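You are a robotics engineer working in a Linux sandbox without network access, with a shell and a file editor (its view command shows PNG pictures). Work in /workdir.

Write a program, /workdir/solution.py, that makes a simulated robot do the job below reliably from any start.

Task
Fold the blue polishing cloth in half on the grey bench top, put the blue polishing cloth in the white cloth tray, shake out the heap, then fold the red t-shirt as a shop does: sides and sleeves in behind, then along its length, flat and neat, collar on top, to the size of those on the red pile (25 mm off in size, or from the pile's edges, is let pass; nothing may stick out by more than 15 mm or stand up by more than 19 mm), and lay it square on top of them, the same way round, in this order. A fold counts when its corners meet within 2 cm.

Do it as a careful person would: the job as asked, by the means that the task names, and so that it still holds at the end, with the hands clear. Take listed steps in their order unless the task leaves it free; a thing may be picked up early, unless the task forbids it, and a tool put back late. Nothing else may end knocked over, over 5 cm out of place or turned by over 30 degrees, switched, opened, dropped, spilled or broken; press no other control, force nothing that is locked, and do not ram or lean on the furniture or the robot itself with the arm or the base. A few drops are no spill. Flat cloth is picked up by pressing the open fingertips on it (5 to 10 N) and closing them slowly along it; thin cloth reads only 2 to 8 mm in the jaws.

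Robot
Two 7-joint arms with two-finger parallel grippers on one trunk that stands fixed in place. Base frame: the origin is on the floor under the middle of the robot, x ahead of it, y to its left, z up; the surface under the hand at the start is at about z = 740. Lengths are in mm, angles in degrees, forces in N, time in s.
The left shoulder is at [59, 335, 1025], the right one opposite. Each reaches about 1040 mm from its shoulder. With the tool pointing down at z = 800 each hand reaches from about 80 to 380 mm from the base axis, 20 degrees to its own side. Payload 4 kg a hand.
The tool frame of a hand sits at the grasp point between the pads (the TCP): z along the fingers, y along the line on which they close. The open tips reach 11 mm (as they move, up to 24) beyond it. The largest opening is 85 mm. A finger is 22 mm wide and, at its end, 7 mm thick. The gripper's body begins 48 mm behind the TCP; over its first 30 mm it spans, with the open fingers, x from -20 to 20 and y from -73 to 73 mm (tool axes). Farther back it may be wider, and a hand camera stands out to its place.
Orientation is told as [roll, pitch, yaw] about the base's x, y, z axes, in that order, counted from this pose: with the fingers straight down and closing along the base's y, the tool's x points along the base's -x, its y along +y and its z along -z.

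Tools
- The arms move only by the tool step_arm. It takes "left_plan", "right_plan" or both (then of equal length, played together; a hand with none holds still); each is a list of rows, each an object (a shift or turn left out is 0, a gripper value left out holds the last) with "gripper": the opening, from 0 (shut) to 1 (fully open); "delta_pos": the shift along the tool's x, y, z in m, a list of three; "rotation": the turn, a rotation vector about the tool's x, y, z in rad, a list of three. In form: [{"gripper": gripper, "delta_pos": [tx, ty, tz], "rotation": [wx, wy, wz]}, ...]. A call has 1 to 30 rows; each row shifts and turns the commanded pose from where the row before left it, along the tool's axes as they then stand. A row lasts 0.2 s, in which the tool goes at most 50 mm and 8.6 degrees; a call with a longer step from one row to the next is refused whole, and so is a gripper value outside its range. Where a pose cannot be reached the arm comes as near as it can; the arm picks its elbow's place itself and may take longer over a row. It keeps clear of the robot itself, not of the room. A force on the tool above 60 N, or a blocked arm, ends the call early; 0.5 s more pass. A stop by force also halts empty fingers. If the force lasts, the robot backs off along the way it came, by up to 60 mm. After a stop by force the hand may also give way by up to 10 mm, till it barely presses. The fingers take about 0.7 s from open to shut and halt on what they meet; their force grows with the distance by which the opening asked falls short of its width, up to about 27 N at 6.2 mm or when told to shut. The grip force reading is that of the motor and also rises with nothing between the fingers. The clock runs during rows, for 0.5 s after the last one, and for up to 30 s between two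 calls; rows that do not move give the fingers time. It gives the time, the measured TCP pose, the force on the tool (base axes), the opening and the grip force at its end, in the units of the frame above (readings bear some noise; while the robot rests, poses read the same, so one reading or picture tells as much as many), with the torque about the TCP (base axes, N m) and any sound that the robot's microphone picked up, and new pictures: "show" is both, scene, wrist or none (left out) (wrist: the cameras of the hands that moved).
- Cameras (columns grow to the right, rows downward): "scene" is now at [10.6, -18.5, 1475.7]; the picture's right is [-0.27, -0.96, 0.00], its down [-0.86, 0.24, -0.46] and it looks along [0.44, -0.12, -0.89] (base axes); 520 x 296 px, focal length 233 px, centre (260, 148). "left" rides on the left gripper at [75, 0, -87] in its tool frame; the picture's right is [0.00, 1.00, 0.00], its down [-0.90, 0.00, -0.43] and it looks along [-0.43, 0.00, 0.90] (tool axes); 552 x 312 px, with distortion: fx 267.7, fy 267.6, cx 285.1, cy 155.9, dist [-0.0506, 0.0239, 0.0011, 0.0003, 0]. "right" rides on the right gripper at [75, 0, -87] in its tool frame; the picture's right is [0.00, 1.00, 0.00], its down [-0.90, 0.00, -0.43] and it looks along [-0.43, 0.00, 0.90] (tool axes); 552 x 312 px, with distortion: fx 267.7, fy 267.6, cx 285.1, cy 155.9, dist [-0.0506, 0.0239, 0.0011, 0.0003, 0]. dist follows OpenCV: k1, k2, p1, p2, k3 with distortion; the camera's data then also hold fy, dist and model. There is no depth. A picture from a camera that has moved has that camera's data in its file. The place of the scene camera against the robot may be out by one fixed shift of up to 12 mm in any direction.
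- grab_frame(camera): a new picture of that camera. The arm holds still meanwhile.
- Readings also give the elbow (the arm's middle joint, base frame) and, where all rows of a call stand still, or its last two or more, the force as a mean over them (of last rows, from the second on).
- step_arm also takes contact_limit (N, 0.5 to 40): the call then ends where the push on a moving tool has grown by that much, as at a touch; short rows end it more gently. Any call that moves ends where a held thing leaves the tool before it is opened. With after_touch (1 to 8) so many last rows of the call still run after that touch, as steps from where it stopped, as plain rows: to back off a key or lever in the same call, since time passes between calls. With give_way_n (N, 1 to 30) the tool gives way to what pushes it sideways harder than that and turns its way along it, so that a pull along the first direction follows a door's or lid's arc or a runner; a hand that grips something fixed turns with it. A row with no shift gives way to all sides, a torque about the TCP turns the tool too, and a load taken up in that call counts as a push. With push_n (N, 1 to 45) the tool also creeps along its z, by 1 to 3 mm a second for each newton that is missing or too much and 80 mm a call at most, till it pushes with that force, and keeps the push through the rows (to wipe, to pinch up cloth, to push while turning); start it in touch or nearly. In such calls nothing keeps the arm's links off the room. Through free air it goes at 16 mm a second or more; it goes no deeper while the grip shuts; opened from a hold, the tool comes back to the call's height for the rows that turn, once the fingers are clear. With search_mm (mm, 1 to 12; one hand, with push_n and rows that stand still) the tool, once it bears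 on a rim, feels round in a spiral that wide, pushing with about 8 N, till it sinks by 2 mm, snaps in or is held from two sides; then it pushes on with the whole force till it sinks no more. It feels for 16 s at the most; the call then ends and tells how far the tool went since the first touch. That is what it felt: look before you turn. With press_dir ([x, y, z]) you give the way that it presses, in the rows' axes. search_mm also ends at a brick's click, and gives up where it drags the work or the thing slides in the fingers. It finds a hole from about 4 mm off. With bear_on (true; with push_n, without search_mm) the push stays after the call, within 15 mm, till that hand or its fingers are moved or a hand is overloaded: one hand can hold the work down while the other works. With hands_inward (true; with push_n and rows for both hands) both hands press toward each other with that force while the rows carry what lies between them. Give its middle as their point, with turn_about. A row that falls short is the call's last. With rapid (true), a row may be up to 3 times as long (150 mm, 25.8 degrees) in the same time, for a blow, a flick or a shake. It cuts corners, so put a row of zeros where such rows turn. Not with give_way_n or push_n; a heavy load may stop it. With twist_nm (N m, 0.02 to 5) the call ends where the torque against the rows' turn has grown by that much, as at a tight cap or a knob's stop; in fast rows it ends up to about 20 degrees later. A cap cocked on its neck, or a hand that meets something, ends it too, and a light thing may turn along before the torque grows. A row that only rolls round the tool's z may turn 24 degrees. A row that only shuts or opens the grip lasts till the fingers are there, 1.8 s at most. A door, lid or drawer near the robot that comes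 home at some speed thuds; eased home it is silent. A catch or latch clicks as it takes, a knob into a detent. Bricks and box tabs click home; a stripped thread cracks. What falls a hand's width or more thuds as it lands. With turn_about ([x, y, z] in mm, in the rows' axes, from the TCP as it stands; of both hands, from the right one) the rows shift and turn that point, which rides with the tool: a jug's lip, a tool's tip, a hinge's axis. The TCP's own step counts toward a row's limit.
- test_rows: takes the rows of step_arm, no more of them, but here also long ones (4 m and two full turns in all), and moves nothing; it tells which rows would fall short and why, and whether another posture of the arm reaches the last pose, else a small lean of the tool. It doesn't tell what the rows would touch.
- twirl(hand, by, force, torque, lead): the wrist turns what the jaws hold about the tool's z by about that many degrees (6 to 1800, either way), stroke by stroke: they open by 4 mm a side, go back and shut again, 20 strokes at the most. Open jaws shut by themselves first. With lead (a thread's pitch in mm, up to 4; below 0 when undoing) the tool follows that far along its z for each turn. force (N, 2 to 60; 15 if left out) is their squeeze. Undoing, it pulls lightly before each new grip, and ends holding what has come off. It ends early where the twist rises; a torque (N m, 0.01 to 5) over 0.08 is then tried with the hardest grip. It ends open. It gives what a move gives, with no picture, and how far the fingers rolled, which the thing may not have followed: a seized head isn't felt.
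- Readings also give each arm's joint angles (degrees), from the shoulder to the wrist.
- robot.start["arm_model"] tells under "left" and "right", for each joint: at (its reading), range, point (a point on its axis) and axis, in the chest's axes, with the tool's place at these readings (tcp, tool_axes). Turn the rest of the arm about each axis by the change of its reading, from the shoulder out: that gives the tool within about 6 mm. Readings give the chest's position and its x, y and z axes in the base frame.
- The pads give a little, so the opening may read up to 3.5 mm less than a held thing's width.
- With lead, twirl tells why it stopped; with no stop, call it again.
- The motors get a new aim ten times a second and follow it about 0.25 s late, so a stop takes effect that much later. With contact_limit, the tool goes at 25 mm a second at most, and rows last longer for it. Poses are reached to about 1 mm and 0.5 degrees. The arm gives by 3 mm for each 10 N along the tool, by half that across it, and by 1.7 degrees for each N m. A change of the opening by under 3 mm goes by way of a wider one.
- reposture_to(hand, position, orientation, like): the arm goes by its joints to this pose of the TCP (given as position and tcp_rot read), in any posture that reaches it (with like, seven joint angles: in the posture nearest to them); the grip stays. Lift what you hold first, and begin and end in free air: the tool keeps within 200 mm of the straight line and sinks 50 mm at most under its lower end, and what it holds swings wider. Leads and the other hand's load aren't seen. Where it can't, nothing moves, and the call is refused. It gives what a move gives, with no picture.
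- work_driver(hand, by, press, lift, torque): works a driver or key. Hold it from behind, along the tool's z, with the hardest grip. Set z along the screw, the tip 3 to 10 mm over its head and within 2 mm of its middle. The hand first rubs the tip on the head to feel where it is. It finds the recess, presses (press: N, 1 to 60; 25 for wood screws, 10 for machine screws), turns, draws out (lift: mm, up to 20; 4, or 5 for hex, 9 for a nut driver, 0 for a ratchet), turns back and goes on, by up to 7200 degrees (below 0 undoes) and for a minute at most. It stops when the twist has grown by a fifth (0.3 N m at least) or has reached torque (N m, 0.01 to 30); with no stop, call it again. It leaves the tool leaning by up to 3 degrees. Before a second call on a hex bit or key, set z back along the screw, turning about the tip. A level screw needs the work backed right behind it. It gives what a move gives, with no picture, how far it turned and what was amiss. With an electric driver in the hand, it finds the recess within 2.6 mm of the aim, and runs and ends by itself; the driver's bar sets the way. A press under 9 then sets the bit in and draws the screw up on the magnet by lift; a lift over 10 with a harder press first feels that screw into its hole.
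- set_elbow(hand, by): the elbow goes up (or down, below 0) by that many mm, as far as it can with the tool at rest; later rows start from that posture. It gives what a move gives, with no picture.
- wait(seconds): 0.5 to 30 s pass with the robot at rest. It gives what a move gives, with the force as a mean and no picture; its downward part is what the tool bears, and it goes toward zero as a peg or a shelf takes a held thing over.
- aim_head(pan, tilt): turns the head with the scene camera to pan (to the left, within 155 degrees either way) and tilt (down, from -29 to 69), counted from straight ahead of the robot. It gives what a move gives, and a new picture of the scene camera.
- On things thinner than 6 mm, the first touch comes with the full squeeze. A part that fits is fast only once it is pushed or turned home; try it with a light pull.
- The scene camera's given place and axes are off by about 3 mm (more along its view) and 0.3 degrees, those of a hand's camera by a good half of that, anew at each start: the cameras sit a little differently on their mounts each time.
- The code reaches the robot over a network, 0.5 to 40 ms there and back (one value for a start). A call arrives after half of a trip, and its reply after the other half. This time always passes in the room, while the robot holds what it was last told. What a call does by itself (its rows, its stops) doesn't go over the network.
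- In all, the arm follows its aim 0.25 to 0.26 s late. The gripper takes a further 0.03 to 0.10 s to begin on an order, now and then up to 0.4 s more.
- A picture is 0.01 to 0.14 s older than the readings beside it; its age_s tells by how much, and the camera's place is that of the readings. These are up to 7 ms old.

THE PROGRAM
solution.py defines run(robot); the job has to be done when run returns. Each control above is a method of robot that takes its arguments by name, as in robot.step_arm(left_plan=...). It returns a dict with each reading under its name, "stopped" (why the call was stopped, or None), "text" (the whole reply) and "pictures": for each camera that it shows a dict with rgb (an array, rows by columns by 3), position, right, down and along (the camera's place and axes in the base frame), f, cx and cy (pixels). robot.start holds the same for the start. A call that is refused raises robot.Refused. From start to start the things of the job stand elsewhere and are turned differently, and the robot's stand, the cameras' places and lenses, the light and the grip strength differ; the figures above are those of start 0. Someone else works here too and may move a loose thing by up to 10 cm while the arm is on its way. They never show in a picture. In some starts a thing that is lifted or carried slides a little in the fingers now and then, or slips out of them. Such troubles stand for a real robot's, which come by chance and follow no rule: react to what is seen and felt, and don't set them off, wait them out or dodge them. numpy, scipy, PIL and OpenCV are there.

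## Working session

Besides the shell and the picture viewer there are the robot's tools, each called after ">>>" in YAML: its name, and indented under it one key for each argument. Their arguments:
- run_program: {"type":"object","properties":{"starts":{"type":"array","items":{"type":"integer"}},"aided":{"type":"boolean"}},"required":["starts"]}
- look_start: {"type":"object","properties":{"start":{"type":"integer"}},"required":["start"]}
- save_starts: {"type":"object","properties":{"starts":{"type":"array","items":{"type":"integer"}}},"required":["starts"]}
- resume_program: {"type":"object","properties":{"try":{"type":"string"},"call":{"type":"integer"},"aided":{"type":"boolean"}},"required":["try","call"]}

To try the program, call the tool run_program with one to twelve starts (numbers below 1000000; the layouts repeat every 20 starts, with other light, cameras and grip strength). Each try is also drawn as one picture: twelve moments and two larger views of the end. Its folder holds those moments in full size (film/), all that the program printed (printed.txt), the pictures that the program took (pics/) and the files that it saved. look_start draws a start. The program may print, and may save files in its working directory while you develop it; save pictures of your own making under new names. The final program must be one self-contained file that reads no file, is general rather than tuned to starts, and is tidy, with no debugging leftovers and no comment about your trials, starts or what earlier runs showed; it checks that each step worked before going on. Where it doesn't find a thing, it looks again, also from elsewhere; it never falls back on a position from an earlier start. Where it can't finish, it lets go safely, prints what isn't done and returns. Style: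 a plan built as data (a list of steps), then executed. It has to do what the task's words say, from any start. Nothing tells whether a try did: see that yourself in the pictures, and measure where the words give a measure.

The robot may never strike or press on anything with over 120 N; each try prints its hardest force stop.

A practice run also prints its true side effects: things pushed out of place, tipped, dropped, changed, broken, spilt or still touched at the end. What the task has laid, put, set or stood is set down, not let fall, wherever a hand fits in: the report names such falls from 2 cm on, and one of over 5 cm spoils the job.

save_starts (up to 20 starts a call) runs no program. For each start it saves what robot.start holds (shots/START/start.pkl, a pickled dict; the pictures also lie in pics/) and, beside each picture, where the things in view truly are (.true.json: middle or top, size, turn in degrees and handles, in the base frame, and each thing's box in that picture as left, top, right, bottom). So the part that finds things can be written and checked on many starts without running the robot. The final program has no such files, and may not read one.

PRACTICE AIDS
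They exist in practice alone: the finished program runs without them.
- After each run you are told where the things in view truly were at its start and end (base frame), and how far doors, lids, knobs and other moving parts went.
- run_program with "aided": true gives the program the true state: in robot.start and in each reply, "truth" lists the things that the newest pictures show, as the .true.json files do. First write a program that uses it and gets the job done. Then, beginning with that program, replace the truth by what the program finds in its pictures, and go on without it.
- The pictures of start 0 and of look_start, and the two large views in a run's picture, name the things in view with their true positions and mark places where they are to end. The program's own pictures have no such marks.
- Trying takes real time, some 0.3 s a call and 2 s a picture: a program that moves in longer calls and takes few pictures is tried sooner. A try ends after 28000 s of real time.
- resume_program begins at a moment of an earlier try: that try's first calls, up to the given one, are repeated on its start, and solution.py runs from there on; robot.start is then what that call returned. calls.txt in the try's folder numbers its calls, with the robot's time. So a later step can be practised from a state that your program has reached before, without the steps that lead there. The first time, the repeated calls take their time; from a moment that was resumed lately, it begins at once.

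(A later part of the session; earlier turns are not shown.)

```bash
cd /workdir; cat src/c_vision.py src/d_skills.py
```

```text
# ---------------------------------------------------------------- seeing

CELL = 2.0
GRID = np.stack(np.meshgrid(np.arange(BENCH_NEAR - 60, BENCH_FAR + 40, CELL),
                            np.arange(BENCH_RIGHT, BENCH_LEFT + 40, CELL), [0.0], indexing="ij"), -1)[:, :, 0]
ON_BENCH = (GRID[..., 0] > BENCH_NEAR) & (GRID[..., 0] < BENCH_FAR) & (GRID[..., 1] < BENCH_LEFT)


def disc(radius):
    size = 2 * int(radius / CELL) + 1
    return cv2.getStructuringElement(cv2.MORPH_ELLIPSE, (size, size))


def opened(mask, radius):
    return cv2.morphologyEx(mask.astype(np.uint8), cv2.MORPH_OPEN, disc(radius)) > 0


def closed(mask, radius):
    return cv2.morphologyEx(mask.astype(np.uint8), cv2.MORPH_CLOSE, disc(radius)) > 0


def sample(field, points):
    """The values of a map of the bench at these points."""
    index = (np.asarray(points)[..., :2] - GRID[0, 0, :2]) / CELL
    return ndimage.map_coordinates(field, np.moveaxis(index, -1, 0), output=float, order=1, mode="nearest")


def reddish(colour):
    r, g, b = np.moveaxis(colour, -1, 0)
    return (r - g - np.maximum(0, g - b)) / (r + g + 0.1) > 0.15


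def bluish(colour):
    r, _, b = np.moveaxis(colour, -1, 0)
    return (b - r) / (b + r + 0.1) > 0.17


class Picture:
    """A camera picture with its colours told against the bench's grey and the robot masked out."""

    def __init__(self, data, arms, camera, shift=(0, 0, 0)):
        self.axes = np.array([data["right"], data["down"], data["along"]], float)
        self.position = vec(*data["position"]) + vec(*shift) @ self.axes
        self.focal = vec(data["f"], data.get("fy") or data["f"])
        self.centre = vec(data["cx"], data["cy"])
        self.dist = np.zeros(5) if data.get("dist") is None else vec(*data["dist"])
        self.trust = 1.0 if camera in HANDS else 0.1
        rgb = np.asarray(data["rgb"], np.float32)
        self.clear = self.unhidden(rgb.shape[:2], arms, camera)
        pixels = self.project(GRID[::5, ::5] + BENCH_Z * UP)
        colours = self.warp(rgb, pixels)[(self.warp(self.clear, pixels) > 0) & ON_BENCH[::5, ::5]]
        r, g, b = colours.T
        greys = colours[(g > 50) & (r > 0.87 * g) & (r < 1.5 * g) & (b > 0.65 * g)]
        self.colour = rgb / (np.median(greys, 0) if len(greys) > 10 else np.float32([128, 128, 118]))

    def project(self, points):
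        local = (points - self.position) @ self.axes.T
        x, y = np.moveaxis(local[..., :2] / np.maximum(local[..., 2:], 1.0), -1, 0)
        k1, k2, p1, p2, k3 = self.dist
        r2 = np.minimum(x * x + y * y, 3.0)
        k = 1 + r2 * (k1 + r2 * (k2 + r2 * k3)) + 2 * p1 * np.clip(y, -2, 2) + 2 * p2 * np.clip(x, -2, 2)
        pixels = np.stack([x * k + p2 * r2, y * k + p1 * r2], -1) * self.focal + self.centre
        return np.clip(pixels, -9999, 9999).astype(np.float32)

    @staticmethod
    def warp(image, pixels):
        return cv2.remap(image, pixels, None, cv2.INTER_LINEAR)

    def unhidden(self, size, arms, camera):
        """Per pixel 0 where the robot may be in the way, rising to 1 away from it and from the border."""
        free = np.pad(np.ones((size[0] - 2, size[1] - 2), np.uint8), 1)
        for h in HANDS:
            half = min(WIDE, arms.opening(h)) / 2
            for side in (1, -1):
                finger = [(x * across_x, side * y, z) for across_x in (1, -1) for x, y, z in (
                    (13, half - 3, tip_reach(2 * half) + 2), (13, half + 10, tip_reach(2 * half) + 2),
                    (15, half - 3, -30), (20, half + 34, -32), (24, 76, -75), (24, half - 3, -75))]
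                points = arms.position(h) + np.array(finger) @ arms.axes(h).T
                if ((points - self.position) @ self.axes[2]).min() > 5:
                    hull = cv2.convexHull(self.project(points).astype(np.int32))
                    cv2.fillConvexPoly(free, hull, 0)
                    cv2.polylines(free, [hull], True, 0, 2 if h == camera else 8)
            for p, radius in zip(arms.chain[h].spheres(arms.joints(h)), Chain.RADII[:10 if h == camera else None]):
                depth = (p - self.position) @ self.axes[2]
                if depth > max(radius, 0.4 * norm(p - self.position)):
                    reach = self.focal[0] * (radius + 22) * norm(p - self.position) / depth ** 2
                    cv2.circle(free, self.project(p).astype(int).tolist(), int(reach), 0, -1)
        return np.minimum(cv2.distanceTransform(free, cv2.DIST_L2, 3) / 8, 1) ** 2


class TopView:
    """Pictures joined into one map of the level at height z; the sharpest view of a place counts most."""

    def __init__(self, pictures, z):
        self.z = z
        points = GRID + z * UP
        total, weight = np.full(GRID.shape, 1e-14), np.full(GRID.shape[:2], 1e-14)
        for picture in pictures:
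            pixels = picture.project(points)
            sharpness = picture.focal[0] * (picture.position[2] - z) / ((points - picture.position) ** 2).sum(-1)
            w = picture.trust * picture.warp(picture.clear, pixels) * sharpness ** 6
            total += w[..., None] * picture.warp(picture.colour, pixels)
            weight += w
        self.seen = weight > 1e-12
        self.colour = total / weight[..., None]
        self.red, self.blue, self.light = reddish(self.colour), bluish(self.colour), self.colour.min(-1)

    def patches(self, mask, least_area):
        """The connected parts of a mask, largest first."""
        labels, _ = ndimage.label(opened(mask, 2))
        sizes = np.bincount(labels.ravel())[1:] * CELL ** 2
        return [Patch(labels == i + 1, self.z) for i in np.argsort(-sizes) if sizes[i] >= least_area]


class Patch:
    """A connected region of a top view, with its holes filled."""

    def __init__(self, mask, z):
        self.solid = mask
        self.mask = ndimage.binary_fill_holes(mask)
        self.cells = GRID[self.mask] + z * UP
        self.centre = self.cells.mean(0)
        self.area = len(self.cells) * CELL ** 2
        contour = max(cv2.findContours(self.mask.astype(np.uint8), cv2.RETR_EXTERNAL, cv2.CHAIN_APPROX_NONE)[0], key=len)
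        self.edge = GRID[contour[:, 0, 1], contour[:, 0, 0]] + z * UP

    def corners(self, tolerance):
        """The corners of the convex hull, in order round it."""
        hull = cv2.approxPolyDP(cv2.convexHull(self.edge[:, :2].astype(np.float32)), tolerance, True)
        return [at(p, self.centre[2]) for p in hull[:, 0]]

    def farthest_from(self, p):
        return self.edge[np.argmax(np.linalg.norm((self.edge - p)[:, :2], axis=1))]

    def farthest_along(self, way):
        return self.edge[np.argmax(self.edge @ way)]

    def inside(self, tip, depth):
        """The point that far in from a tip of the outline."""
        near = self.cells[np.linalg.norm(self.cells - tip, axis=1) < 50]
        return tip + depth * flat(near.mean(0) - tip)

    def crossing(self, p, way):
        """Where a line from the inner point p along way leaves the patch."""
        points = at(p) + np.arange(900)[:, None] * way
        steps = np.argmax(sample(self.mask, points) < 0.5)
        if steps == 0:
            raise Failed("the cloth does not lie as it should")
        return points[steps]

    def box(self, way=AHEAD):
        """The rectangle along which most of the outline runs, its length taken on the axis nearest to way."""
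        centre, _, angle = cv2.minAreaRect(self.edge[:, :2].astype(np.float32))
        way = toward(heading(way) + wrap(angle - heading(way), 90))
        first = Box(at(centre, self.centre[2]), way, np.ptp(self.edge @ way), np.ptp(self.edge @ across(way)))
        fit = optimize.least_squares(lambda v: first.changed(*v).outside(self.edge), np.zeros(5),
                                     loss="soft_l1", f_scale=2.0)
        return first.changed(*fit.x).changed(0, 0, 0, CELL, CELL)


class Box:
    """A level rectangle: its length runs along way, its width across it."""

    def __init__(self, centre, way, length, width):
        self.centre, self.way, self.length, self.width = centre, way, length, width

    def changed(self, x, y, angle, longer, wider):
        return Box(self.centre + vec(x, y, 0), toward(heading(self.way) + angle), self.length + longer, self.width + wider)

    def point(self, along, left):
        return self.centre + along * self.way + left * across(self.way)

    def local(self, points):
        return (points - self.centre) @ np.c_[self.way, across(self.way)]

    def extents(self, points):
        """The least and the greatest of the points' places along and across the rectangle."""
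        return np.array([self.local(points).min(0), self.local(points).max(0)])

    def outside(self, points):
        """How far points lie beyond the rectangle; below 0 inside it."""
        return (np.abs(self.local(points)) - vec(self.length, self.width) / 2).max(-1)


# The upper outline of the t-shirt: mm from its middle line, and mm below the collar's corners.
YOKE = np.array([[0, 23], [25, 21], [48, 13], [68, 0], [86, 12], [140, 31], [210, 58], [360, 150]], float)


def yoke_drop(side):
    return np.interp(np.abs(side), *YOKE.T)


def find_neck(patch, angles, reach=150.0):
    """Where the outline is most like a neck between two shoulders: its mean error in mm, and a frame
    with its centre between the collar's corners and its way pointing out of the neck."""
    depth = CELL * (ndimage.distance_transform_edt(patch.mask) - ndimage.distance_transform_edt(~patch.mask))
    side = np.r_[np.arange(-reach, reach + 1, 10), np.arange(-75, 76, 10)]
    drop = yoke_drop(side)

    def errors(x, y, angle):
        c, s = np.cos(np.radians(angle)), np.sin(np.radians(angle))
        return sample(depth, np.stack([x - drop * c - side * s, y - drop * s + side * c], -1))

    fits = []
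    for angle in angles:
        centres = patch.edge[::2] + YOKE[0, 1] * toward(angle)
        error = np.abs(errors(centres[:, :1], centres[:, 1:2], angle)).mean(1)
        error[sample(depth, centres - 90 * toward(angle)) < 30] = np.inf
        fits.append((error.min(), *centres[error.argmin(), :2], angle))
    fits = [optimize.least_squares(lambda v: errors(*v), fit[1:], loss="soft_l1", f_scale=2.0) for fit in sorted(fits)[:4]]
    best = min(fits, key=lambda fit: fit.cost)
    return np.abs(best.fun).mean(), Box(at(best.x), toward(best.x[2]), 0.0, 0.0)


# ---------------------------------------------------------------- handling

CAMERA_PLACE = vec(75, 0, -87)
CAMERA_AIM = 15.0
Grip = namedtuple("Grip", "p R opening slide", defaults=(0.0,))


class Hands(Arms):
    """Looking, and taking up, laying and letting go of cloth."""

    def __init__(self, robot):
        super().__init__(robot)
        self.camera_shift = {camera: np.zeros(3) for camera in HANDS + ("scene",)}

    def snap(self, *cameras):
        return [Picture(self.call("grab_frame", camera=c)["pictures"][c], self, c, self.camera_shift[c])
                for c in cameras]

    def view_pose(self, h, p, distance, azimuth=None, slant=0.0):
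        """The pose that has p in the middle of what the hand's camera sees past the fingers."""
        point = CAMERA_PLACE + distance * (turn(LEFT, -CAMERA_AIM) @ UP)
        R = self.reaching(h, p, azimuth, CAMERA_AIM + slant, point)
        return p - R @ point, R, WIDE

    def look(self, **poses):
        self.begin([leg(**poses)], self.HALVES[:1])
        return self.snap(*poses)

    def gripping(self, h, p, closing, tilt=0.0):
        """Tool axes at p whose fingers close along a given level line."""
        out = heading(p - self.chain[h].shoulder)
        return self.reaching(h, p, out + wrap(heading(closing) + 90 - out, 180), tilt)

    def edge_grip(self, h, edge, inward, depth, opening, roll):
        """One finger stays depth inside an edge of the cloth while the other sweeps the edge up to it."""
        R = self.giving(h, edge, aim(heading(inward) + 90), inward, roll)
        sweep = opening / 2 * np.cos(np.radians(roll)) * inward
        return Grip(edge + depth * inward - sweep, R, opening, sweep)

    def leaning(self, h, points):
        """The tilt that keeps a hand's wrist from under the other arm when they work at these points."""
        line = np.linspace(self.chain[OTHER[h]].shoulder, points[OTHER[h]], 20)
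        return float(np.interp(np.linalg.norm((line - points[h])[:, :2], axis=1).min(), (80, 300), (48, 0)))

    def holding(self, h, p, tilt, azimuth=None, yaw=None):
        """The pose with shut fingertips at p, leaning along azimuth and turned as if it had leant along yaw."""
        azimuth = heading(p - self.chain[h].shoulder) if azimuth is None else azimuth
        return tips_at(p, self.reaching(h, p, azimuth, tilt) @ turn(UP, 0 if yaw is None else azimuth - yaw))

    def stretched(self, centre, offset, tilt, speed=48.0):
        return leg(speed, **{h: self.holding(h, centre + SIDE[h] * offset, tilt) for h in HANDS})

    def lifting(self, patch, tips, inset, top, tilt):
        """Grips at two tips of a cloth, legs that lift them to either side of top, and how far from it they end."""
        points = {h: at(patch.inside(p, inset)) for h, p in zip(HANDS, sorted(tips, key=lambda p: -p[1]))}
        grips = {h: Grip(p, self.reaching(h, p, None, self.leaning(h, points)), 44) for h, p in points.items()}
        middle, half = (points["left"] + points["right"]) / 2, (points["left"] - points["right"]) / 2
        angle, slack = wrap(heading(half) - 90), min(norm(half), 320)
        legs = [self.stretched(mix(middle, top, s), toward(90 + angle * (1 - s)) * mix(norm(half), slack, s),
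                               mix(25, tilt, s)) for s in (0.25, 0.5, 0.75, 1.0)]
        return grips, legs, slack

    def rolled(self, h, p, R, way, lean):
        """The axes R rolled till the fingers point toward way by lean, or as far as the arm can."""
        def cost(axes):
            return abs(np.degrees(np.arctan2(axes[:, 2] @ way, -axes[2, 2])) - lean) + self.awkwardness(h, p, axes)

        return min((turn(across(way), -angle) @ R for angle in range(-30, 100, 3)), key=cost)

    def giving(self, h, p, R, way, lean):
        """The axes R rolled toward way by lean. Where that does not reach p, the roll gives before the tilt."""
        def axes(v):
            return turn(across(way), -v[0]) @ R @ turn(LEFT, v[1])

        def cost(v):
            return np.hypot(0.3 * (v[0] - lean), v[1]) + self.awkwardness(h, p, axes(v))

        first = vec(lean, 0)
        return axes(first if cost(first) == 0 else optimize.minimize(
            cost, first, method="Nelder-Mead", tol=0.3, options={"initial_simplex": first + 20 * np.eye(3, 2)}).x)

    def laying(self, grips, places, way, length, drag, spare=25.0):
        """Legs that lift cloth till it hangs and lay it, moving along way, with the grips ending at places."""
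        held = {h: g.p + g.slide for h, g in grips.items()}
        yaw = turn(UP, heading(places["left"] - places["right"]) - heading(held["left"] - held["right"]))
        top = places["left"][2] + length + spare
        start = {h: p - (length + drag) * way + (length + 4) * UP for h, p in places.items()}

        def poses(points, lean, height=None):
            return {h: tips_at(at(p, height or p[2]), self.rolled(h, p, yaw @ grips[h].R, -way, lean))
                    for h, p in points.items()}

        return [leg(30, **{h: tips_at(at(p, top), grips[h].R) for h, p in held.items()}),
                leg(30, **poses(start, 20, top)), leg(10, 3, **poses(start, 20)),
                leg(20, **poses(places, 45, places["left"][2] + 4))]

    def approach(self, grips):
        above = {h: g.p + 80 * UP - 60 * g.R[:, 2] for h, g in grips.items()}
        return [leg(**{h: tips_at(p, self.nearest(h, p, grips[h].R), WIDE) for h, p in above.items()}),
                leg(35, **{h: tips_at(g.p + 14 * UP, g.R, g.opening) for h, g in grips.items()}),
                leg(7, **{h: tips_at(g.p, g.R, g.opening) for h, g in grips.items()})]

    def press(self, hands, force):
        for _ in range(6):
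            lack = {h: force - self.force(h)[2] for h in hands}
            if max(map(abs, lack.values())) < 2:
                break
            self.move(leg(**{h: self.shifted(h, -np.clip(0.6 * lack[h], -6, 4) * UP) for h in hands}))

    def stroke(self, grips, first, last):
        """Slides the fingertips along the bench, from one share of their grips' opening to another."""
        def place(g, share, rub=0.0):
            return tips_at(rub * flat(g.R[:, 0]) - share * g.slide, g.R, share * g.opening)[0]

        shares = np.linspace(first, last, int(max(g.opening for g in grips.values()) / 5) + 1)[1:]
        rows = [leg(**{h: self.shifted(h, place(g, s, 0.55 * (-1) ** i) - place(g, first), s * g.opening)
                       for h, g in grips.items()}) for i, s in enumerate(shares)]
        self.move(*rows, rows[-1])

    def pinch(self, grips, then, unmoved=None, force=7.0):
        """Presses the open fingertips on cloth and shuts them along it. The legs in then are to follow."""
        legs = self.approach(grips)
        self.begin(legs + then)
        if unmoved and not unmoved(self.snap(*grips), [g.p for g in grips.values()]):
            raise Failed("the cloth is no longer where it was seen")
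        self.move(legs[1])
        for h in grips:
            self.pose[h] = (self.position(h), *self.pose[h][1:])
        self.move(legs[2])
        self.press(grips, force)
        self.stroke(grips, 1, 0)
        self.expect_held(grips)

    def expect_held(self, hands):
        for h in hands:
            if not self.holds(h):
                raise Failed(f"the {h} hand holds nothing")

    def carry(self, *legs, **options):
        self.move(*legs, **options)
        self.expect_held(legs[0]["poses"])

    @staticmethod
    def shaking(poses):
        """Rapid legs that flick the hands up and down from the wrist."""
        up = {}
        for h, (p, R, opening) in poses.items():
            raised = turn(across(R[:, 2]), -21) @ R
            up[h] = (p + Chain.TOOL * (raised - R)[:, 2], raised, opening)
        return [leg(75, **up), leg(75, **poses), leg(**poses)] * 2

    def release(self, ways, opening=30.0):
        """Opens the hands and draws each off the cloth along its way."""
        poses = {h: (self.tips(h), self.pose[h][1]) for h in ways}

        def away(distance, height):
            return {h: tips_at(p + distance * ways[h] + height * UP, R, opening) for h, (p, R) in poses.items()}

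        clear = {h: (p + 25 * ways[h] + 160 * UP, R) for h, (p, R) in poses.items()}
        self.go(leg(rows=2, **away(0, 0.5)), leg(10, **away(22, 8)), leg(25, **away(30, 55)),
                leg(**{h: tips_at(p, self.nearest(h, p, R), opening) for h, (p, R) in clear.items()}))

    def let_go(self):
        """Sets down whatever is held, well inside the bench's edges, and takes the hands clear."""
        for _ in range(3):
            shut = [h for h in HANDS if self.pose[h][2] == 0]
            if not any(self.holds(h) and self.tips(h)[2] > BENCH_Z + 70 for h in shut):
                break
            middle = np.mean([self.tips(h) for h in shut], 0)
            shift = at(np.clip(middle[:2], (420, -150), (700, 150)) - middle[:2], 0)
            places = {h: self.tips(h) + shift * (h in shut) for h in HANDS}
            inward = {h: tips_at(places[h], self.nearest(h, places[h], self.pose[h][1])) for h in shut}
            down = {h: self.holding(h, np.minimum(places[h], (760, 320, BENCH_Z + 60)), self.leaning(h, places))
                    for h in shut}
            if not self.go(leg(**inward), leg(**down)):
                break
        self.go(leg(rows=3, **{h: self.shifted(h, UP, 50.0) for h in HANDS}))
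        self.go(leg(**{h: self.shifted(h, max(1, BENCH_Z + 200 - self.pose[h][0][2]) * UP) for h in HANDS}))
```

```bash
cd /workdir; cat src/e_job.py src/f_cloth.py
```

```text
# ---------------------------------------------------------------- the job

TRAY_LENGTH, TRAY_WIDTH, TRAY_FLOOR_Z, TRAY_RIM_Z = 320.0, 200.0, 744.0, 765.0
PILE_Z = 784.0
WORK_Y = 75.0
TIME_ALLOWED = 3300.0


def still_there(patch, colour, tolerance=9.0):
    """A check on fresh pictures that the outline of a patch has not moved."""
    def check(pictures, points):
        view = TopView(pictures, patch.centre[2])
        near = view.seen & np.any([np.linalg.norm((GRID - p)[..., :2], axis=-1) < 110 for p in points], 0)
        return not opened(near & (getattr(view, colour) ^ patch.solid), tolerance).any()
    return check


def fit_rim(view, floor):
    """The tray's rectangle, moved from that of its floor onto the bright line of its rim."""
    ridge = np.clip(view.light - ndimage.grey_opening(view.light, 7), 0, 0.25) * ndimage.binary_erosion(view.seen)
    ridge = ndimage.gaussian_filter(ridge, 1)
    s, a, b = np.linspace(-0.9, 0.9, 30)[:, None], TRAY_LENGTH / 2 - 1, TRAY_WIDTH / 2 - 1
    shifts = np.array(list(itertools.product(range(-30, 31, 2), range(-30, 31, 2), [0])))
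    fits = []
    for angle in range(-18, 19):
        box = Box(floor.centre, turn(UP, angle) @ floor.way, TRAY_LENGTH, TRAY_WIDTH)
        rim = np.vstack([box.point(*p) for p in ((a * s, b), (a * s, -b), (a, b * s), (-a, b * s))])
        score = sample(ridge, rim + shifts[:, None]).sum(1)
        fits.append((score.max(), box.changed(*shifts[score.argmax(), :2], 0, 0, 0)))
    return max(fits, key=lambda fit: fit[0])[1]


class Bench(Hands):
    """Finds the things on the bench."""

    def __init__(self, robot):
        super().__init__(robot)
        self.pile = self.pile_extents = self.tray = self.tray_home = self.cloth = self.shirt = self.view = None

    def time_left(self):
        return TIME_ALLOWED - self.last["t"]

    def mind_time(self):
        if self.time_left() < 0:
            raise Failed("it takes too long")

    def watching(self, h):
        return self.view_pose(h, vec(540, WORK_Y + 175 * SIDE[h], BENCH_Z), 590, -80 * SIDE[h], 22)

    def overview(self):
        return self.look(**{h: self.watching(h) for h in HANDS}) + self.snap("scene")

    def close_up(self, h, p, distance, azimuth=None):
        other = OTHER[h]
        self.begin([leg(**{h: self.view_pose(h, p, distance, azimuth), other: self.watching(other)})], self.HALVES[:1])
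        return self.snap(h)

    def search(self, what, finder, pictures=None):
        """What finder makes of the pictures; if nothing, it looks again from other places."""
        looks = [self.overview,
                 lambda: self.close_up("right", vec(600, -520, BENCH_Z), 620, 0) + self.snap("left", "scene"),
                 lambda: self.close_up("left", vec(620, 200, BENCH_Z), 620, 0) + self.snap("right", "scene")]
        for look in ([lambda: pictures] if pictures else []) + looks:
            found = finder(look())
            if found is not None:
                return found
        raise Failed(f"the {what} is not to be seen")

    def see_pile(self, z):
        """The outline of the top of the pile, taken to be at that height, and the cells of its print."""
        def finder(pictures):
            view = TopView(pictures, z)
            found = [(p, GRID[p.mask & (view.light > 1.1)]) for p in view.patches(closed(view.red, 8), 45000)
                     if (norm(p.centre - self.pile.centre) < 160 if self.pile else p.area < 130000)]
            return max(found, key=lambda f: len(f[1]), default=None)

        centre = self.pile.centre if self.pile else self.search("pile", finder)[0].centre
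        for _ in range(2):
            patch, printed = self.search("pile", finder, self.close_up("right", centre + 15 * AHEAD, 560, 0))
            if norm((patch.centre - centre)[:2]) < 35:
                break
            centre = patch.centre
        return patch, printed

    def find_pile(self):
        patch, printed = self.see_pile(PILE_Z)
        self.pile = patch.box(flat(patch.centre - printed.mean(0)) if len(printed) else AHEAD)
        self.pile_extents = self.pile.extents(patch.edge)

    def find_tray(self, pictures=None):
        def finder(pictures):
            view = TopView(pictures, TRAY_FLOOR_Z)
            found = []
            for level, load in itertools.product(np.arange(1.1, 1.6, 0.07), (False, view.blue)):
                for patch in view.patches(closed((view.light > level) | load, 6) & ON_BENCH, 9000)[:3]:
                    hull = np.zeros(patch.mask.shape, np.uint8)
                    cv2.fillConvexPoly(hull, cv2.convexHull(cv2.findNonZero(patch.mask.astype(np.uint8))), 1)
                    whole = Patch(hull > 0, TRAY_FLOOR_Z)
                    box = whole.box(LEFT)
                    if box.length < box.width:
                        box = Box(box.centre, across(box.way), box.width, box.length)
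                    found.append((abs(box.length - TRAY_LENGTH + 16) + abs(box.width - TRAY_WIDTH + 16)
                                  + 4 * np.abs(box.outside(whole.edge)).mean(), box))
            error, box = min(found, key=lambda f: f[0], default=(np.inf, None))
            return fit_rim(TopView(pictures, TRAY_RIM_Z), box) if error < 65 else None

        self.tray = self.search("tray", finder, pictures)
        return self.tray

    def find_cloth(self, pictures=None, z=BENCH_Z + 2):
        def finder(pictures):
            view = TopView(pictures, z)
            return next(iter(view.patches(view.blue & ON_BENCH, 6000)), None)

        return self.search("blue cloth", finder, pictures)

    def find_shirt(self, pictures=None, z=BENCH_Z + 4):
        def finder(pictures):
            self.view = TopView(pictures, z)
            shadow = self.pile.changed(20, -40, 0, 90, 130)
            return next(iter(self.view.patches(self.view.red & (shadow.outside(GRID) > 0), 12000)), None)

        return self.search("red t-shirt", finder, pictures)

    def find_things(self):
        self.call("aim_head", pan=-5, tilt=50)
        self.find_pile()
        pictures = self.overview()
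        self.find_tray(pictures)
        self.cloth = self.find_cloth(pictures)


CLOTH_SIZE = 250.0
FOLD_PLACE = vec(725, 170, BENCH_Z)
OPEN_PLACE = vec(745, 150, BENCH_Z)
TRAY_ROUTE = [Box(vec(x, y, TRAY_FLOOR_Z), LEFT, TRAY_LENGTH, TRAY_WIDTH)
              for x, y in ((490, 220), (760, 200), (820, 100), (875, -100), (875, -535))]


def middle_line(cloth):
    """The left and right ends of the cloth's middle line if the near or the far half lies open, else None."""
    way, found = cloth.box().way, []
    for end in (1, -1):
        corners = np.array([at(cloth.farthest_along(end * way + side * across(way))) for side in (1, -1)])
        inward = end * across(unit(corners[0] - corners[1]))
        half = Box(corners.mean(0) + 100 * inward, inward, 200, norm(corners[0] - corners[1]))
        rim = cloth.edge[half.local(cloth.edge)[:, 0] < 35]
        if -22 < half.width - CLOTH_SIZE < 12 and np.abs(half.outside(rim)).max() < 17:
            found.append(corners + CLOTH_SIZE / 2 * inward)
    return np.mean(found, 0) if found and cloth.area > 0.7 * CLOTH_SIZE ** 2 else None


def lies_halved(cloth):
    """Whether the outline is that of the cloth folded along the robot's y, corner on corner."""
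    box = cloth.box()
    edge, beyond = box.local(cloth.edge), box.outside(cloth.edge)
    notch = max(norm(edge[np.argmax(edge @ (1, 0.4 * side))] - edge[np.argmax(edge @ (0.2, side))]) for side in (1, -1))
    return (abs(box.length - CLOTH_SIZE / 2) < 12 and abs(box.width - CLOTH_SIZE) < 13 and notch < 24
            and beyond.max() < 15 and beyond.min() > -20)


class ClothJob(Bench):
    """The polishing cloth and its tray."""

    def __init__(self, robot):
        super().__init__(robot)
        self.scoop_depths = itertools.cycle((17.5, 20, 16, 22))

    def true_up_camera(self):
        """Looks at the cloth with the left camera turned either way round: half the difference is its error."""
        seen, p = [], at((min(self.cloth.centre[0], 600), self.cloth.centre[1]))
        for azimuth in (-90, 90):
            pictures = self.close_up("left", p, 460, azimuth)
            seen.append(self.find_cloth(pictures))
        shift = pictures[0].axes @ (seen[0].centre - seen[1].centre) / 2
        log("RESULT camera", *shift[:2], *((seen[0].centre + seen[1].centre)[:2] / 2), seen[0].area / seen[1].area * 100)
        if norm(shift) < 7 and abs(seen[0].area / seen[1].area - 1) < 0.02:
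            self.camera_shift["left"] += shift

    def inspect_cloth(self, p):
        self.cloth = self.find_cloth(self.close_up("left", p, 450, 0))
        if norm((self.cloth.centre - p)[:2]) > 35:
            self.cloth = self.find_cloth(self.close_up("left", self.cloth.centre, 480, 0))
        return self.cloth

    def halve(self, cloth, ends):
        """Lifts the cloth by its middle line, so that the halves hang together, and lays it down like that."""
        line, half = unit(ends[0] - ends[1]), norm(ends[0] - ends[1]) / 2 - 20
        points = {h: ends.mean(0) + SIDE[h] * half * line - (1.7 + SIDE[h]) * across(line) for h in HANDS}
        grips = {h: Grip(p, self.reaching(h, p, heading(line)), 33) for h, p in points.items()}
        places = {h: FOLD_PLACE + 12 * AHEAD + SIDE[h] * half * LEFT for h in HANDS}
        legs = self.laying(grips, places, -AHEAD, CLOTH_SIZE / 2 - 18, 25)
        self.pinch(grips, legs, still_there(cloth, "blue"), 8)
        self.carry(*legs)
        self.release({h: -0.5 * AHEAD for h in HANDS}, 24)

    def lay_by_edge(self, cloth, tips):
        """Hangs the cloth from the ends of an edge and lays it down again. Returns where they end."""
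        grips, legs, half = self.lifting(cloth, tips, 26, OPEN_PLACE + 290 * UP, 50)
        way = np.sign((cloth.centre - tips[0]) @ across(grips["left"].p - grips["right"].p)) * AHEAD
        legs += [self.stretched(OPEN_PLACE + along * way + height * UP, half * LEFT, tilt, 25)
                 for along, height, tilt in ((-145, 285, 50), (-145, 240, 50), (110, 7, 30))]
        self.pinch(grips, legs)
        self.carry(*legs)
        ends = [self.tips(h) for h in HANDS]
        self.release({h: 0.6 * SIDE[h] * LEFT + 0.6 * way for h in HANDS}, 44)
        return ends

    def lay_by_tip(self, cloth, tip):
        """Hangs the cloth from a tip, shakes it and lays it down again. Returns where that tip ends."""
        p, end = at(cloth.inside(tip, 18)), OPEN_PLACE + vec(40, -150, 8)
        R = self.gripping("left", p, p - tip)
        legs = [leg(left=tips_at(p + 200 * UP, R)), leg(left=self.holding("left", end + vec(0, 400, 400), 55))]
        shake, lay = self.shaking(legs[-1]["poses"]), leg(30, left=self.holding("left", end, 30))
        self.pinch({"left": Grip(p, R, 44)}, legs + shake + [lay])
        self.carry(*legs)
        self.carry(*shake, rapid=True)
        self.carry(lay)
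        self.release({"left": -LEFT}, 44)
        return [end]

    def open_cloth(self, cloth, ends, gained):
        """Hangs a rumpled cloth from what is most like a true edge, or from a tip if that has not helped."""
        tips = cloth.corners(9)
        ways = [flat(b - a) for a, b in zip(tips[-1:] + tips, tips)]
        flaws = vec(*(40 * abs(a @ b) + 500 * (abs(self.tray.outside(cloth.inside(p, 18))) < 32)
                      for p, a, b in zip(tips, ways, ways[1:] + ways)))
        stale = vec(*(any(norm(p - end) < 70 for end in ends) for p in tips))
        costs = flaws + stale * (40 if len(ends) == 2 else -20)
        cost, i = min((costs[i] + costs[i - 1] + 1.5 * abs(norm(tips[i] - tips[i - 1]) - CLOTH_SIZE), i)
                      for i in range(len(tips)))
        if cost < 110 and (len(ends) == 1 or gained or cloth.area > 0.68 * CLOTH_SIZE ** 2):
            return self.lay_by_edge(cloth, (tips[i], tips[i - 1]))
        out = np.linalg.norm(tips - cloth.centre, axis=1)
        return self.lay_by_tip(cloth, tips[np.argmax(out - flaws / 2 - 100 * stale)])

    def fold_cloth(self):
        """Folds the cloth; if it is rumpled or out of reach, it is first hung and laid open."""
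        cloth = before = self.inspect_cloth(self.cloth.centre)
        ends = []
        for _ in range(16):
            self.mind_time()
            if lies_halved(cloth):
                return
            line = middle_line(cloth)
            log("RESULT cloth", line is not None, cloth.area / 625)
            if line is not None and 560 < line[:, 0].max() < 800:
                self.halve(cloth, line)
                ends = []
            else:
                ends = self.open_cloth(cloth, ends, cloth.area > before.area + 3000)
            before, cloth = cloth, self.inspect_cloth(OPEN_PLACE + 10 * AHEAD if ends else FOLD_PLACE + 60 * AHEAD)
        raise Failed("the blue cloth does not come to lie folded")

    def stowed(self):
        return self.tray.outside(self.cloth.edge).max() < -5 and lies_halved(self.cloth)

    def check_stowed(self):
        pictures = self.close_up("left", self.tray.centre, 420, 0)
        self.find_tray(pictures)
        self.cloth = self.find_cloth(pictures, TRAY_FLOOR_Z + 3)
        log("RESULT stowed", lies_halved(self.cloth), self.tray.outside(self.cloth.edge).max())
        if not self.stowed():
            raise Failed("the blue cloth does not lie folded in the tray")

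    def stow_cloth(self):
        """Scoops up the cloth's fold and draws the cloth over the rim into the tray."""
        tray, cloth = self.tray, self.inspect_cloth(self.cloth.centre)
        if self.stowed():
            return
        box = cloth.box()
        half, depth = box.width / 2 - 28, next(self.scoop_depths)
        grips = {h: self.edge_grip(h, cloth.crossing(box.point(0, SIDE[h] * half), -box.way), box.way, depth, 44, 33)
                 for h in HANDS}
        inward = -across(tray.way)

        def both(back, height, speed):
            tips = {h: tray.point(SIDE[h] * half, box.length / 2 - 8 - back) + height * UP for h in HANDS}
            return leg(speed, **{h: tips_at(p, self.giving(h, p, aim(heading(tray.way)), inward, 30)) for h, p in tips.items()})

        legs = [leg(15, **{h: tips_at(g.p + g.slide + 45 * UP - 35 * box.way, g.R) for h, g in grips.items()}),
                both(150, 60, 30), both(45, 45, 25), both(0, 5, 15)]
        self.pinch(grips, legs, still_there(cloth, "blue"), 4)
        log("RESULT edge", self.opening("left"), self.opening("right"))
        self.carry(*legs)
        self.release({h: -0.5 * inward for h in HANDS}, 16)

    def tray_is_at(self, place):
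        seen = self.tray
        for _ in range(2):
            before, seen = seen, self.find_tray(self.close_up("right", seen.centre, 400))
            if norm(seen.centre - before.centre) < 40:
                break
        return norm(seen.centre - place.centre) < 22 and abs(wrap(heading(seen.way) - heading(place.way))) < 8

    def slide_tray(self, route, tilt):
        """Takes the tray by the rim at its right end and slides it along what is left of the route."""
        def holding(box, opening=0.0, height=0.0):
            rim = at(box.point(3 - TRAY_LENGTH / 2, 0), TRAY_FLOOR_Z + 5 + height)
            R = aim(heading(box.way) - 90, tilt)
            return tips_at(rim, self.nearest("right", rim, R) if height > 50 else R, opening)

        for _ in range(3):
            there, tray = self.tray_is_at(route[-1]), self.tray
            if there:
                return
            legs = [leg(right=holding(tray, 32, 130), left=self.watching("left")),
                    leg(30, right=holding(tray, 32, 25)), leg(5, right=holding(tray, 32))]
            first = np.argmin([norm(box.centre - tray.centre) for box in route])
            slide = [leg(35, right=holding(box)) for box in route[first:]]
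            self.begin(legs + slide)
            self.move(legs[1])
            if self.go(legs[2], contact_limit=10.0) and not self.arrived(legs[2]["poses"], 8):
                raise Failed("the tray is no longer where it was seen")
            self.carry(leg(rows=3, right=holding(tray)))
            self.tray_home = self.tray_home or tray
            self.carry(*slide)
            self.release({"right": 0 * UP}, 26)
            self.tray = route[-1]
        raise Failed("the tray does not come to its place")

    def fetch_tray(self):
        self.slide_tray(TRAY_ROUTE[:1], 14)

    def park_tray(self):
        self.slide_tray(TRAY_ROUTE[1:], 40)

    def return_tray(self):
        if self.tray_home and self.tray.centre[0] > TRAY_ROUTE[0].centre[0] + 100:
            self.slide_tray(TRAY_ROUTE[::-1], 40)
        if self.tray_home:
            self.slide_tray([self.tray_home], 14)
```

```bash
cd /workdir; cat src/g_shirt.py
```

```text
SHIRT_LENGTH, SHIRT_WIDTH = 645.0, 450.0
HANG, LAID = vec(520, 555, BENCH_Z + 650), vec(455, -175, BENCH_Z + 6)
TO_THE_RIGHT = range(-125, -64, 5)
PACKET_Z, PACKET_HEIGHT = PILE_Z + 17, 44.0
SPREADING = 18.0  # by how much the folded strip widens when it is lifted and laid again
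ANY_DRAW, ODD_DRAW = (718, 722, 710, 700, 690), (670, np.inf, 0)


class ShirtJob(ClothJob):
    """The t-shirt."""

    def __init__(self, robot):
        super().__init__(robot)
        self.neck = None
        self.stacked = False

    def draw_out(self, shirt, tip):
        """Hangs the shirt from a tip and lays it out lengthwise. Returns where that tip ends."""
        p = at(shirt.inside(tip, 18))
        R = self.reaching("left", p)
        end = vec(325, -280, BENCH_Z)
        end[1] += max(0, 100 - self.pile.outside(end))

        def through(x, y, height, tilt, speed=48.0):
            return leg(speed, left=self.holding("left", vec(x, y, BENCH_Z + height), tilt))

        lift = [leg(left=tips_at(vec(min(p[0], 700), p[1], BENCH_Z + 200), R)), through(600, (p[1] + 300) / 2, 620, 55),
                through(690, 320, 830, 80), through(890, 410, 815, 80, 22)]
        # The way down begins shallow, so that the lowest tip trails instead of being folded under.
        lay = [through(720, 415, 748, 68, 46), through(570, 360, 677, 50, 46), through(470, 140, 445, 33),
               through(end[0], end[1], 10, 25)]
        self.pinch({"left": Grip(p, R, 50)}, lift + lay)
        self.carry(*lift)
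        self.carry(*lay)
        self.release({"left": toward(-112)}, 50)
        return end

    def throw(self, shirt, tips):
        """Hangs the shirt from two opposite tips, draws them apart, shakes it and lays it toward the robot."""
        top = vec(520, WORK_Y, BENCH_Z + 505)

        def laying(width):
            swing = [(590, 505), (660, 505), (715, 490), (745, 440), (745, 370)]
            end = vec(345, WORK_Y + 20, BENCH_Z + 8)
            over_pile = 28 * UP * (self.pile.outside(end - width * LEFT) < 85)
            return ([self.stretched(vec(x, WORK_Y, BENCH_Z + z), width * LEFT, 62, 150) for x, z in swing],
                    [self.stretched(vec(545, WORK_Y + 10, BENCH_Z + 180), width * LEFT, 45),
                     self.stretched(end + over_pile, width * LEFT - over_pile, 30)])

        grips, lift, _ = self.lifting(shirt, tips, 16, top, 62)
        apart = self.stretched(top, 400 * LEFT, 62, 5)
        self.pinch(grips, lift + [apart] + sum(laying(370), []))
        self.carry(*lift)
        self.go(apart, contact_limit=2.0)
        self.expect_held(HANDS)
        width = norm(self.tips("left") - self.tips("right")) / 2 - 3
        log("RESULT width", 2 * width)
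        self.carry(*self.shaking(self.pose), rapid=True)
        self.carry({**self.stretched(top, width * LEFT, 62), "rows": 4})
        swing, lay = laying(width)
        self.carry(*swing, rapid=True)
        self.carry(*lay)
        self.release({h: 0.5 * SIDE[h] * LEFT - 0.5 * AHEAD for h in HANDS}, 44)

    def unstack(self):
        """Takes the shirt off the pile again and sets it down on the bench."""
        p = at(self.pile.point(70, 60), PILE_Z + 14)
        R = self.reaching("right", p)
        legs = [leg(30, right=tips_at(p + 200 * UP, R)), leg(right=self.holding("right", p + vec(0, 60, 620), 65)),
                leg(right=self.holding("right", vec(620, 200, p[2] + 620), 65)),
                leg(right=self.holding("right", vec(520, -100, BENCH_Z + 25), 20))]
        self.begin([leg(left=self.watching("left"))], self.HALVES[:1])
        self.pinch({"right": Grip(p, R, 70)}, legs)
        self.carry(*legs[:1])
        self.stacked = False
        self.carry(*legs[1:])
        self.release({"right": -LEFT}, 60)

    def on_seam(self, side):
        """The point of the outline on a shoulder or the top of a sleeve, that far left of the shirt's middle line."""
        seam = self.neck.point(-yoke_drop(side), side)
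        return self.shirt.edge[np.argmin(np.linalg.norm(self.shirt.edge - seam, axis=1))]

    def untangle(self, tip, spans):
        """Draws the shirt out, again and again by its lowest tip, till it spans enough. Returns its two ends."""
        for count, enough in enumerate(spans):
            self.mind_time()
            end = self.draw_out(self.shirt, tip)
            self.shirt = shirt = self.find_shirt()
            tips = max(itertools.combinations(shirt.corners(1), 2), key=lambda pair: norm(pair[0] - pair[1]))
            log("RESULT span", norm(tips[0] - tips[1]))
            if norm(tips[0] - tips[1]) > enough:
                break
            tip = shirt.farthest_from(end)
            if count == 2:
                # A shirt that hangs from hem and collar by turns has its sleeves at the sides.
                sideways = across(flat(tip - end))
                tip = shirt.edge[np.argmax(np.abs((shirt.edge - shirt.centre) @ sideways))]
        return tips

    def shake_out(self):
        """Hangs and shakes the heap by its farthest tips until it lies face up with its neck and shoulders open."""
        if self.stacked:
            self.unstack()
        self.shirt = self.find_shirt()
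        tip, spans = self.shirt.farthest_from(self.shirt.centre), ANY_DRAW
        for angle in itertools.cycle((0, 40, -40)):
            tips = self.untangle(tip, spans)
            self.throw(self.shirt, tips)
            self.shirt = shirt = self.find_shirt()
            error, self.neck = find_neck(shirt, range(-70, 71, 5))
            log("RESULT neck", error, heading(self.neck.way), "area", shirt.area / 1000, "up" if self.face_up() else "down")
            found, face_up = error < 6.2 and 28 < abs(heading(self.neck.way)) < 58, self.face_up()
            smooth = found and error < min(5.2, shirt.area / 42000) and shirt.area > 170000
            if smooth and face_up:
                return
            if smooth or found and spans is ANY_DRAW:
                # Every draw turns the shirt over; after one from its left sleeve it is thrown face up.
                tip, spans = self.on_seam(-315 if face_up else 315), ODD_DRAW
            else:
                tip, spans = shirt.farthest_along(toward(angle)), ANY_DRAW

    def shoulder_grip(self, h, points, closing):
        """A pinch that closes as nearly along that line as the arm allows and does not stretch the yoke."""
        p = points[h]

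        def cost(angle):
            R = self.gripping(h, p, turn(UP, angle) @ closing)
            return abs(angle) / 2 + np.degrees(np.arccos(-0.9999 * R[2, 2])) + self.awkwardness(h, p, R)

        R = self.gripping(h, p, turn(UP, min(range(-80, 91, 10), key=cost)) @ closing)
        return Grip(p, R, 44, 22 * (R[:, 1] @ flat(points[OTHER[h]] - p)) * R[:, 1])

    def spread(self):
        """Hangs the shirt by its shoulders, draws them apart and lays it across the bench, collar to the right."""
        neck, points = self.neck, {h: at(self.shirt.inside(self.on_seam(190 * SIDE[h]), 14)) for h in HANDS}
        grips = {h: self.shoulder_grip(h, points, turn(UP, 15 * SIDE[h]) @ neck.way) for h in HANDS}
        held = {h: g.p + g.slide for h, g in grips.items()}
        middle, half = (held["left"] + held["right"]) / 2, (held["left"] - held["right"]) / 2
        line = heading(LAID - HANG) + 90
        angle = wrap(heading(half) - 90) + 90 - line

        def both(centre, turned, tilt, wider, speed=48.0):
            poses = {}
            tips = {h: centre + SIDE[h] * (norm(half) + wider) * toward(line + angle * (1 - turned)) for h in HANDS}
            for h, p in tips.items():
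                inward = max(np.interp(p[0], (330, 650), (75, 30)), -SIDE[h] * heading(p - self.chain[h].shoulder))
                yaw = heading(grips[h].R[:, 1]) + 90 - angle * turned
                poses[h] = self.holding(h, p, max(tilt, self.leaning(h, tips)), -SIDE[h] * inward, yaw)
            return leg(speed, **poses)

        over, low = vec(490, 130, HANG[2]), HANG - 125 * UP
        halfway = mix(over, HANG, 0.5)

        def laying(wider):
            hang = [both(mix(over, HANG, 0.8), 1, 70, wider, 30), both(HANG, 1, 70, wider, 15)]
            return hang + [{**hang[-1], "rows": 3}], [
                both(low, 1, 65, wider, 25), both(mix(low, LAID, 0.2) + 40 * UP, 1, 55, wider, 25),
                both(mix(low, LAID, 0.6), 1, 25, wider, 35), both(LAID, 1, 0, wider - 8, 35)]

        lift = [leg(30, **{h: tips_at(p + 60 * UP, grips[h].R) for h, p in held.items()})]
        lift += [both(mix(middle, over, s), 0.7 * s * s, 70 * s, 0) for s in (0.35, 0.6, 0.8, 1.0)]
        lift += [{**both(halfway, 0.9, 70, 0), "rows": rows} for rows in (1, 3)]
        apart = both(halfway, 0.9, 70, 40, 3)
        self.pinch(grips, lift + [apart] + sum(laying(20), []))
        self.carry(*lift)
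        self.go(apart, contact_limit=2.0)
        self.expect_held(HANDS)
        wider = norm(self.tips("left") - self.tips("right")) / 2 - norm(half) - 7
        log("RESULT wider", wider, 2 * (wider + norm(half)))
        for legs in laying(wider):
            self.carry(*legs)
        self.release({h: -0.7 * LEFT + 0.3 * SIDE[h] * AHEAD for h in HANDS}, 40)

    def face_up(self):
        """Whether the print on the chest or the deep front neckline is to be seen."""
        chest = Box(self.neck.point(-230, 0), self.neck.way, 260, 300)
        printed = ((self.view.light > 1.15) & self.shirt.mask & (chest.outside(GRID) < 0)).sum() * CELL ** 2
        red, side = self.view.colour[..., 0] + 0.01, np.arange(-44.0, 45.0, 4)[:, None]
        shade = ndimage.grey_closing(red, 5) / red - 1
        necklines = [self.neck.point(depth * (np.abs(side / 68) ** 2.4 - 1), side + shift)
                     for depth in range(62, 96, 2) for shift in range(-12, 13, 3)]
        return printed > 60 or np.percentile(sample(shade, necklines), 25, axis=1).max() > 0.018

    def hem_corners(self):
        way = self.neck.way
        return {side: at(self.shirt.farthest_along(side * across(way) - way)) for side in (1, -1)}

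    def survey_shirt(self, reach=115.0):
        """Looks steeply down on the shirt where it has been spread. Returns by how much its yoke is out of shape."""
        self.shirt = self.find_shirt(self.look(left=self.view_pose("left", vec(510, 310, BENCH_Z), 580, -90, 10),
                                               right=self.view_pose("right", vec(480, -35, BENCH_Z), 580, 90, 14)))
        error, self.neck = find_neck(self.shirt, TO_THE_RIGHT, reach)
        return error

    def lay_flat(self):
        """Spreads the shirt by its shoulders till it lies smooth, with its collar to the right."""
        for _ in range(2):
            self.spread()
            error = self.survey_shirt(150)
            hem = self.neck.local(np.array(list(self.hem_corners().values())))
            (length, skew), width = hem.mean(0), norm(hem[0] - hem[1])
            log("RESULT flat", error, heading(self.neck.way), "up" if self.face_up() else "down", "hem", length, skew, width, "area", self.shirt.area / 1000)
            if error > 4.6 or self.shirt.area < 240000 or not self.face_up():
                break
            if error < 3.6 and width > SHIRT_WIDTH - 50 and abs(length + SHIRT_LENGTH) < 38 and abs(skew) < 75:
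                return
        raise Failed("the t-shirt does not come to lie flat")

    def fold_side(self, side, shoulder, hem):
        """Lifts the fold line of one side, so that the side and its sleeve hang, and lays the body back over them."""
        line = flat(hem - shoulder)
        ends = {h: self.shirt.crossing((shoulder + hem) / 2, SIDE[h] * line) for h in HANDS}
        out = -side * across(line)
        points = {"left": ends["left"] - 17 * line, "right": ends["right"] + 18 * line}
        grips = {h: Grip(p, self.gripping(h, p, out), {"left": 58, "right": 44}[h]) for h, p in points.items()}
        drag, pull = 14, 22

        def both(height, lean, speed, rows=1, pull=0.0, drag=0.0):
            places = {h: p + height * (UP - out) + 5 * UP + drag * out + SIDE[h] * pull * line for h, p in points.items()}
            return leg(speed, rows, **{h: tips_at(p, self.rolled(h, p, grips[h].R, -out, lean)) for h, p in places.items()})

        hang = 200
        legs = [both(30, 0, 15, 1, pull / 2), both(hang + 35, 0, 30, 1, pull), both(hang + 30, 0, 5, 3, pull), both(hang - 40, 5, 18, 1, pull),
                both(12, 25, 24, 1, pull, drag), both(0, 30, 6, 1, 2, drag)]
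        self.pinch(grips, legs)
        log("RESULT fold", side, "held", self.opening("left"), self.opening("right"))
        self.carry(*legs[:3])
        self.carry(*legs[3:])
        self.release({h: out + 0.2 * SIDE[h] * line for h in HANDS}, 24)

    def sides(self, depths):
        """The shirt's far and near edges at these distances below the collar, and the way toward the collar."""
        way = self.shirt.box(self.neck.way).way
        return [np.array([self.shirt.crossing(self.neck.centre - d * way, s * across(way)) for d in depths])
                for s in (1, -1)] + [way]

    def fold_far_side(self):
        hem, half = self.hem_corners(), (self.pile.width - SPREADING) / 2
        self.fold_side(1, self.neck.point(-yoke_drop(half), half), mix(hem[-1], hem[1], 0.5 + half / SHIRT_WIDTH))

    def fold_near_side(self):
        self.survey_shirt()
        far, _, way = self.sides((90, 590))
        self.fold_side(-1, *(far - (self.pile.width - SPREADING + 2) * across(way)))

    def check_strip(self):
        error = self.survey_shirt()
        far, near, way = self.sides((70, 200, 360, 500, 590))
        widths, middles = (far - near) @ across(way), ((far + near) / 2 - self.neck.centre) @ across(way)
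        log("RESULT strip", error, middles, widths, "top", TRUTH.get("red t-shirt", {}).get("top_z"))
        if error > 4.5 or np.abs(widths - self.pile.width).max() > 30 or np.abs(middles).max() > 28:
            raise Failed("the t-shirt's sides do not lie folded in")

    def stack(self):
        """Lifts the strip at its cross fold, so that the hem's half hangs behind, and lays it on the pile."""
        self.find_pile()
        pile, neck, strip, hem = self.pile, self.neck, self.shirt.box(-LEFT), self.hem_corners()
        line = flat(across(neck.way) + flat(hem[1] - hem[-1]))
        opening, half, length = 80, 62, pile.length + 20
        ridge = opening / 2 - 6
        middle = sum(self.shirt.crossing(neck.centre - length * strip.way, side * line) for side in (1, -1)) / 2
        points = {h: middle + half * SIDE[h] * line for h in HANDS}
        end = pile.point(ridge - 6 - pile.length / 2, 0) + 14 * UP
        needed = self.reaching("left", end + half * across(pile.way), heading(pile.way) - 90)
        tilts = {"left": max(30, np.degrees(np.arccos(-0.9999 * needed[2, 2]))), "right": 28}
        grips = {h: Grip(p, self.reaching(h, p, heading(-SIDE[h] * line), tilts[h]), opening) for h, p in points.items()}
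        angle = wrap(heading(across(pile.way)) - heading(line))
        hang = length - ridge

        def both(centre, half, turned, lean, speed=35.0, rows=1):
            yaw, poses = turn(UP, angle * turned), {}
            for h in HANDS:
                p, R = centre + SIDE[h] * half * (yaw @ line), yaw @ grips[h].R
                axes = self.giving(h, p, R, -across(yaw @ line), lean)
                poses[h] = tips_at(p + 12 * ((axes - R)[:, 2] @ yaw @ line) * (yaw @ line), axes)
            return leg(speed, rows, **poses)

        top = middle + vec(0, -120, hang + 25)
        start = end + hang * pile.way + hang * UP
        over = start + 25 * UP

        def laying(half):
            return ([both(top + (over - top) * s + 25 * (1 - s) * UP, half, t, 50 * s) for s, t in ((0.25, 0.6), (0.5, 0.9), (0.75, 1), (1, 1))],
                    [both(over, half, 1, 50, 5, 4)] +
                    [both(start + (end - start) * s, half, 1, 50 + (30 - 50) * s, 20) for s in (0.05, 0.25, 0.5, 0.75, 1)])

        taut = half + 3
        lift = [both(middle + 60 * UP, half + 2, 0, 0, 15), both(top, taut, 0.15, 0, 30)]
        carry, lay = laying(taut)
        self.pinch(grips, lift + carry + lay, None, 9)
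        held = self.opening("left"), self.opening("right")
        self.carry(*lift)
        log("RESULT mid", "held", *held, self.opening("left"), self.opening("right"), "apart", 2 * taut)
        self.carry(*carry)
        self.snap("scene")
        self.carry(*lay)
        self.stacked = True
        self.release({h: 0.3 * SIDE[h] * across(pile.way) - pile.way for h in HANDS}, 28)

    def pat(self, places):
        """Pats the shirt on the pile with the open fingertips; places holds (along, left, opening)."""
        pile = self.pile
        R = self.reaching("right", pile.centre, heading(pile.way))

        def over(place, height, speed=48.0):
            p = pile.point(*place[:2]) + height * UP
            return leg(speed, right=tips_at(p, self.nearest("right", p, R), place[2]))

        first = leg(left=self.watching("left"), **over(places[0], 160)["poses"])
        legs = [over(place, *step) for place in places for step in ((62,), (13, 17), (13,), (62, 25))]
        self.begin([first] + legs[1::4])
        self.move(*legs, over(places[-1], 160))

    def smooth_packet(self):
        """Pats the shirt all over, and again more closely over its sleeves while it stands high."""
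        half = self.pile.length / 2
        rows = np.linspace(20 - half, half - 45, 7)
        self.pat([(along, 88, 60) for along in rows] + [(along, 0, 30) for along in rows[-2::-1]]
                 + [(along, -88, 60) for along in rows])
        for limit, shift in ((PACKET_HEIGHT - 4, 0), (PACKET_HEIGHT - 1, -17)):
            if self.packet_height() <= limit:
                break
            rows = np.linspace(10, half - 35, 5) + shift
            self.pat([(along, 90 + shift, 22) for along in rows] + [(along, 25 + shift, 28) for along in rows[::-1]]
                     + [(along, -65 + shift, 50) for along in rows])

    def packet_height(self):
        """How high the shirt stands above the pile, seen level from the side."""
        pile, R = self.pile, aim(heading(self.pile.way) - 90, 50, 180)
        above, level = (leg(left=(pile.point(0, left) + height * UP - R @ CAMERA_PLACE, R, WIDE))
                        for left, height in ((540, 160), (480, 44)))
        self.begin([above, level], self.HALVES[:1])
        self.move(level)
        picture = self.snap("left")[0]
        self.move(above)
        heights = np.arange(20.0, 100.0)
        plane = pile.point(np.arange(-180.0, 181.0, 2)[:, None], 0) + heights[:, None, None] * UP
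        red = reddish(picture.warp(picture.colour, picture.project(plane)))
        log_side(self, picture)
        log("RESULT height", PILE_Z + heights[np.argmax(red.sum(1) < 3)], "top", TRUTH.get("red t-shirt", {}).get("top_z"))
        return heights[np.argmax(red.sum(1) < 3)]

    def check_square(self):
        pile = self.pile
        packet, printed = self.see_pile(PACKET_Z)
        off, box = pile.extents(packet.edge) - self.pile_extents, packet.box(pile.way)
        error, neck = find_neck(packet, heading(pile.way) + np.arange(-10, 11, 5), 100)
        sticking_out = np.abs(box.local(packet.edge)[:, 1]).max() - box.width / 2
        log("RESULT packet off", off.T.ravel(), "size", off[1] - off[0], "out", sticking_out, "neck", error, pile.local(neck.centre), "top", TRUTH.get("red t-shirt", {}).get("top_z"))
        if (np.abs([*off, off[1] - off[0]]).max() > 24 or sticking_out > 15 or len(printed) < 300
                or error > 5 or abs(pile.local(neck.centre)[1]) > 32):
            raise Failed("the t-shirt does not lie neat and square on the pile")

    def check_flat(self):
        if self.packet_height() > PACKET_HEIGHT:
            raise Failed("a part of the t-shirt stands up")
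```

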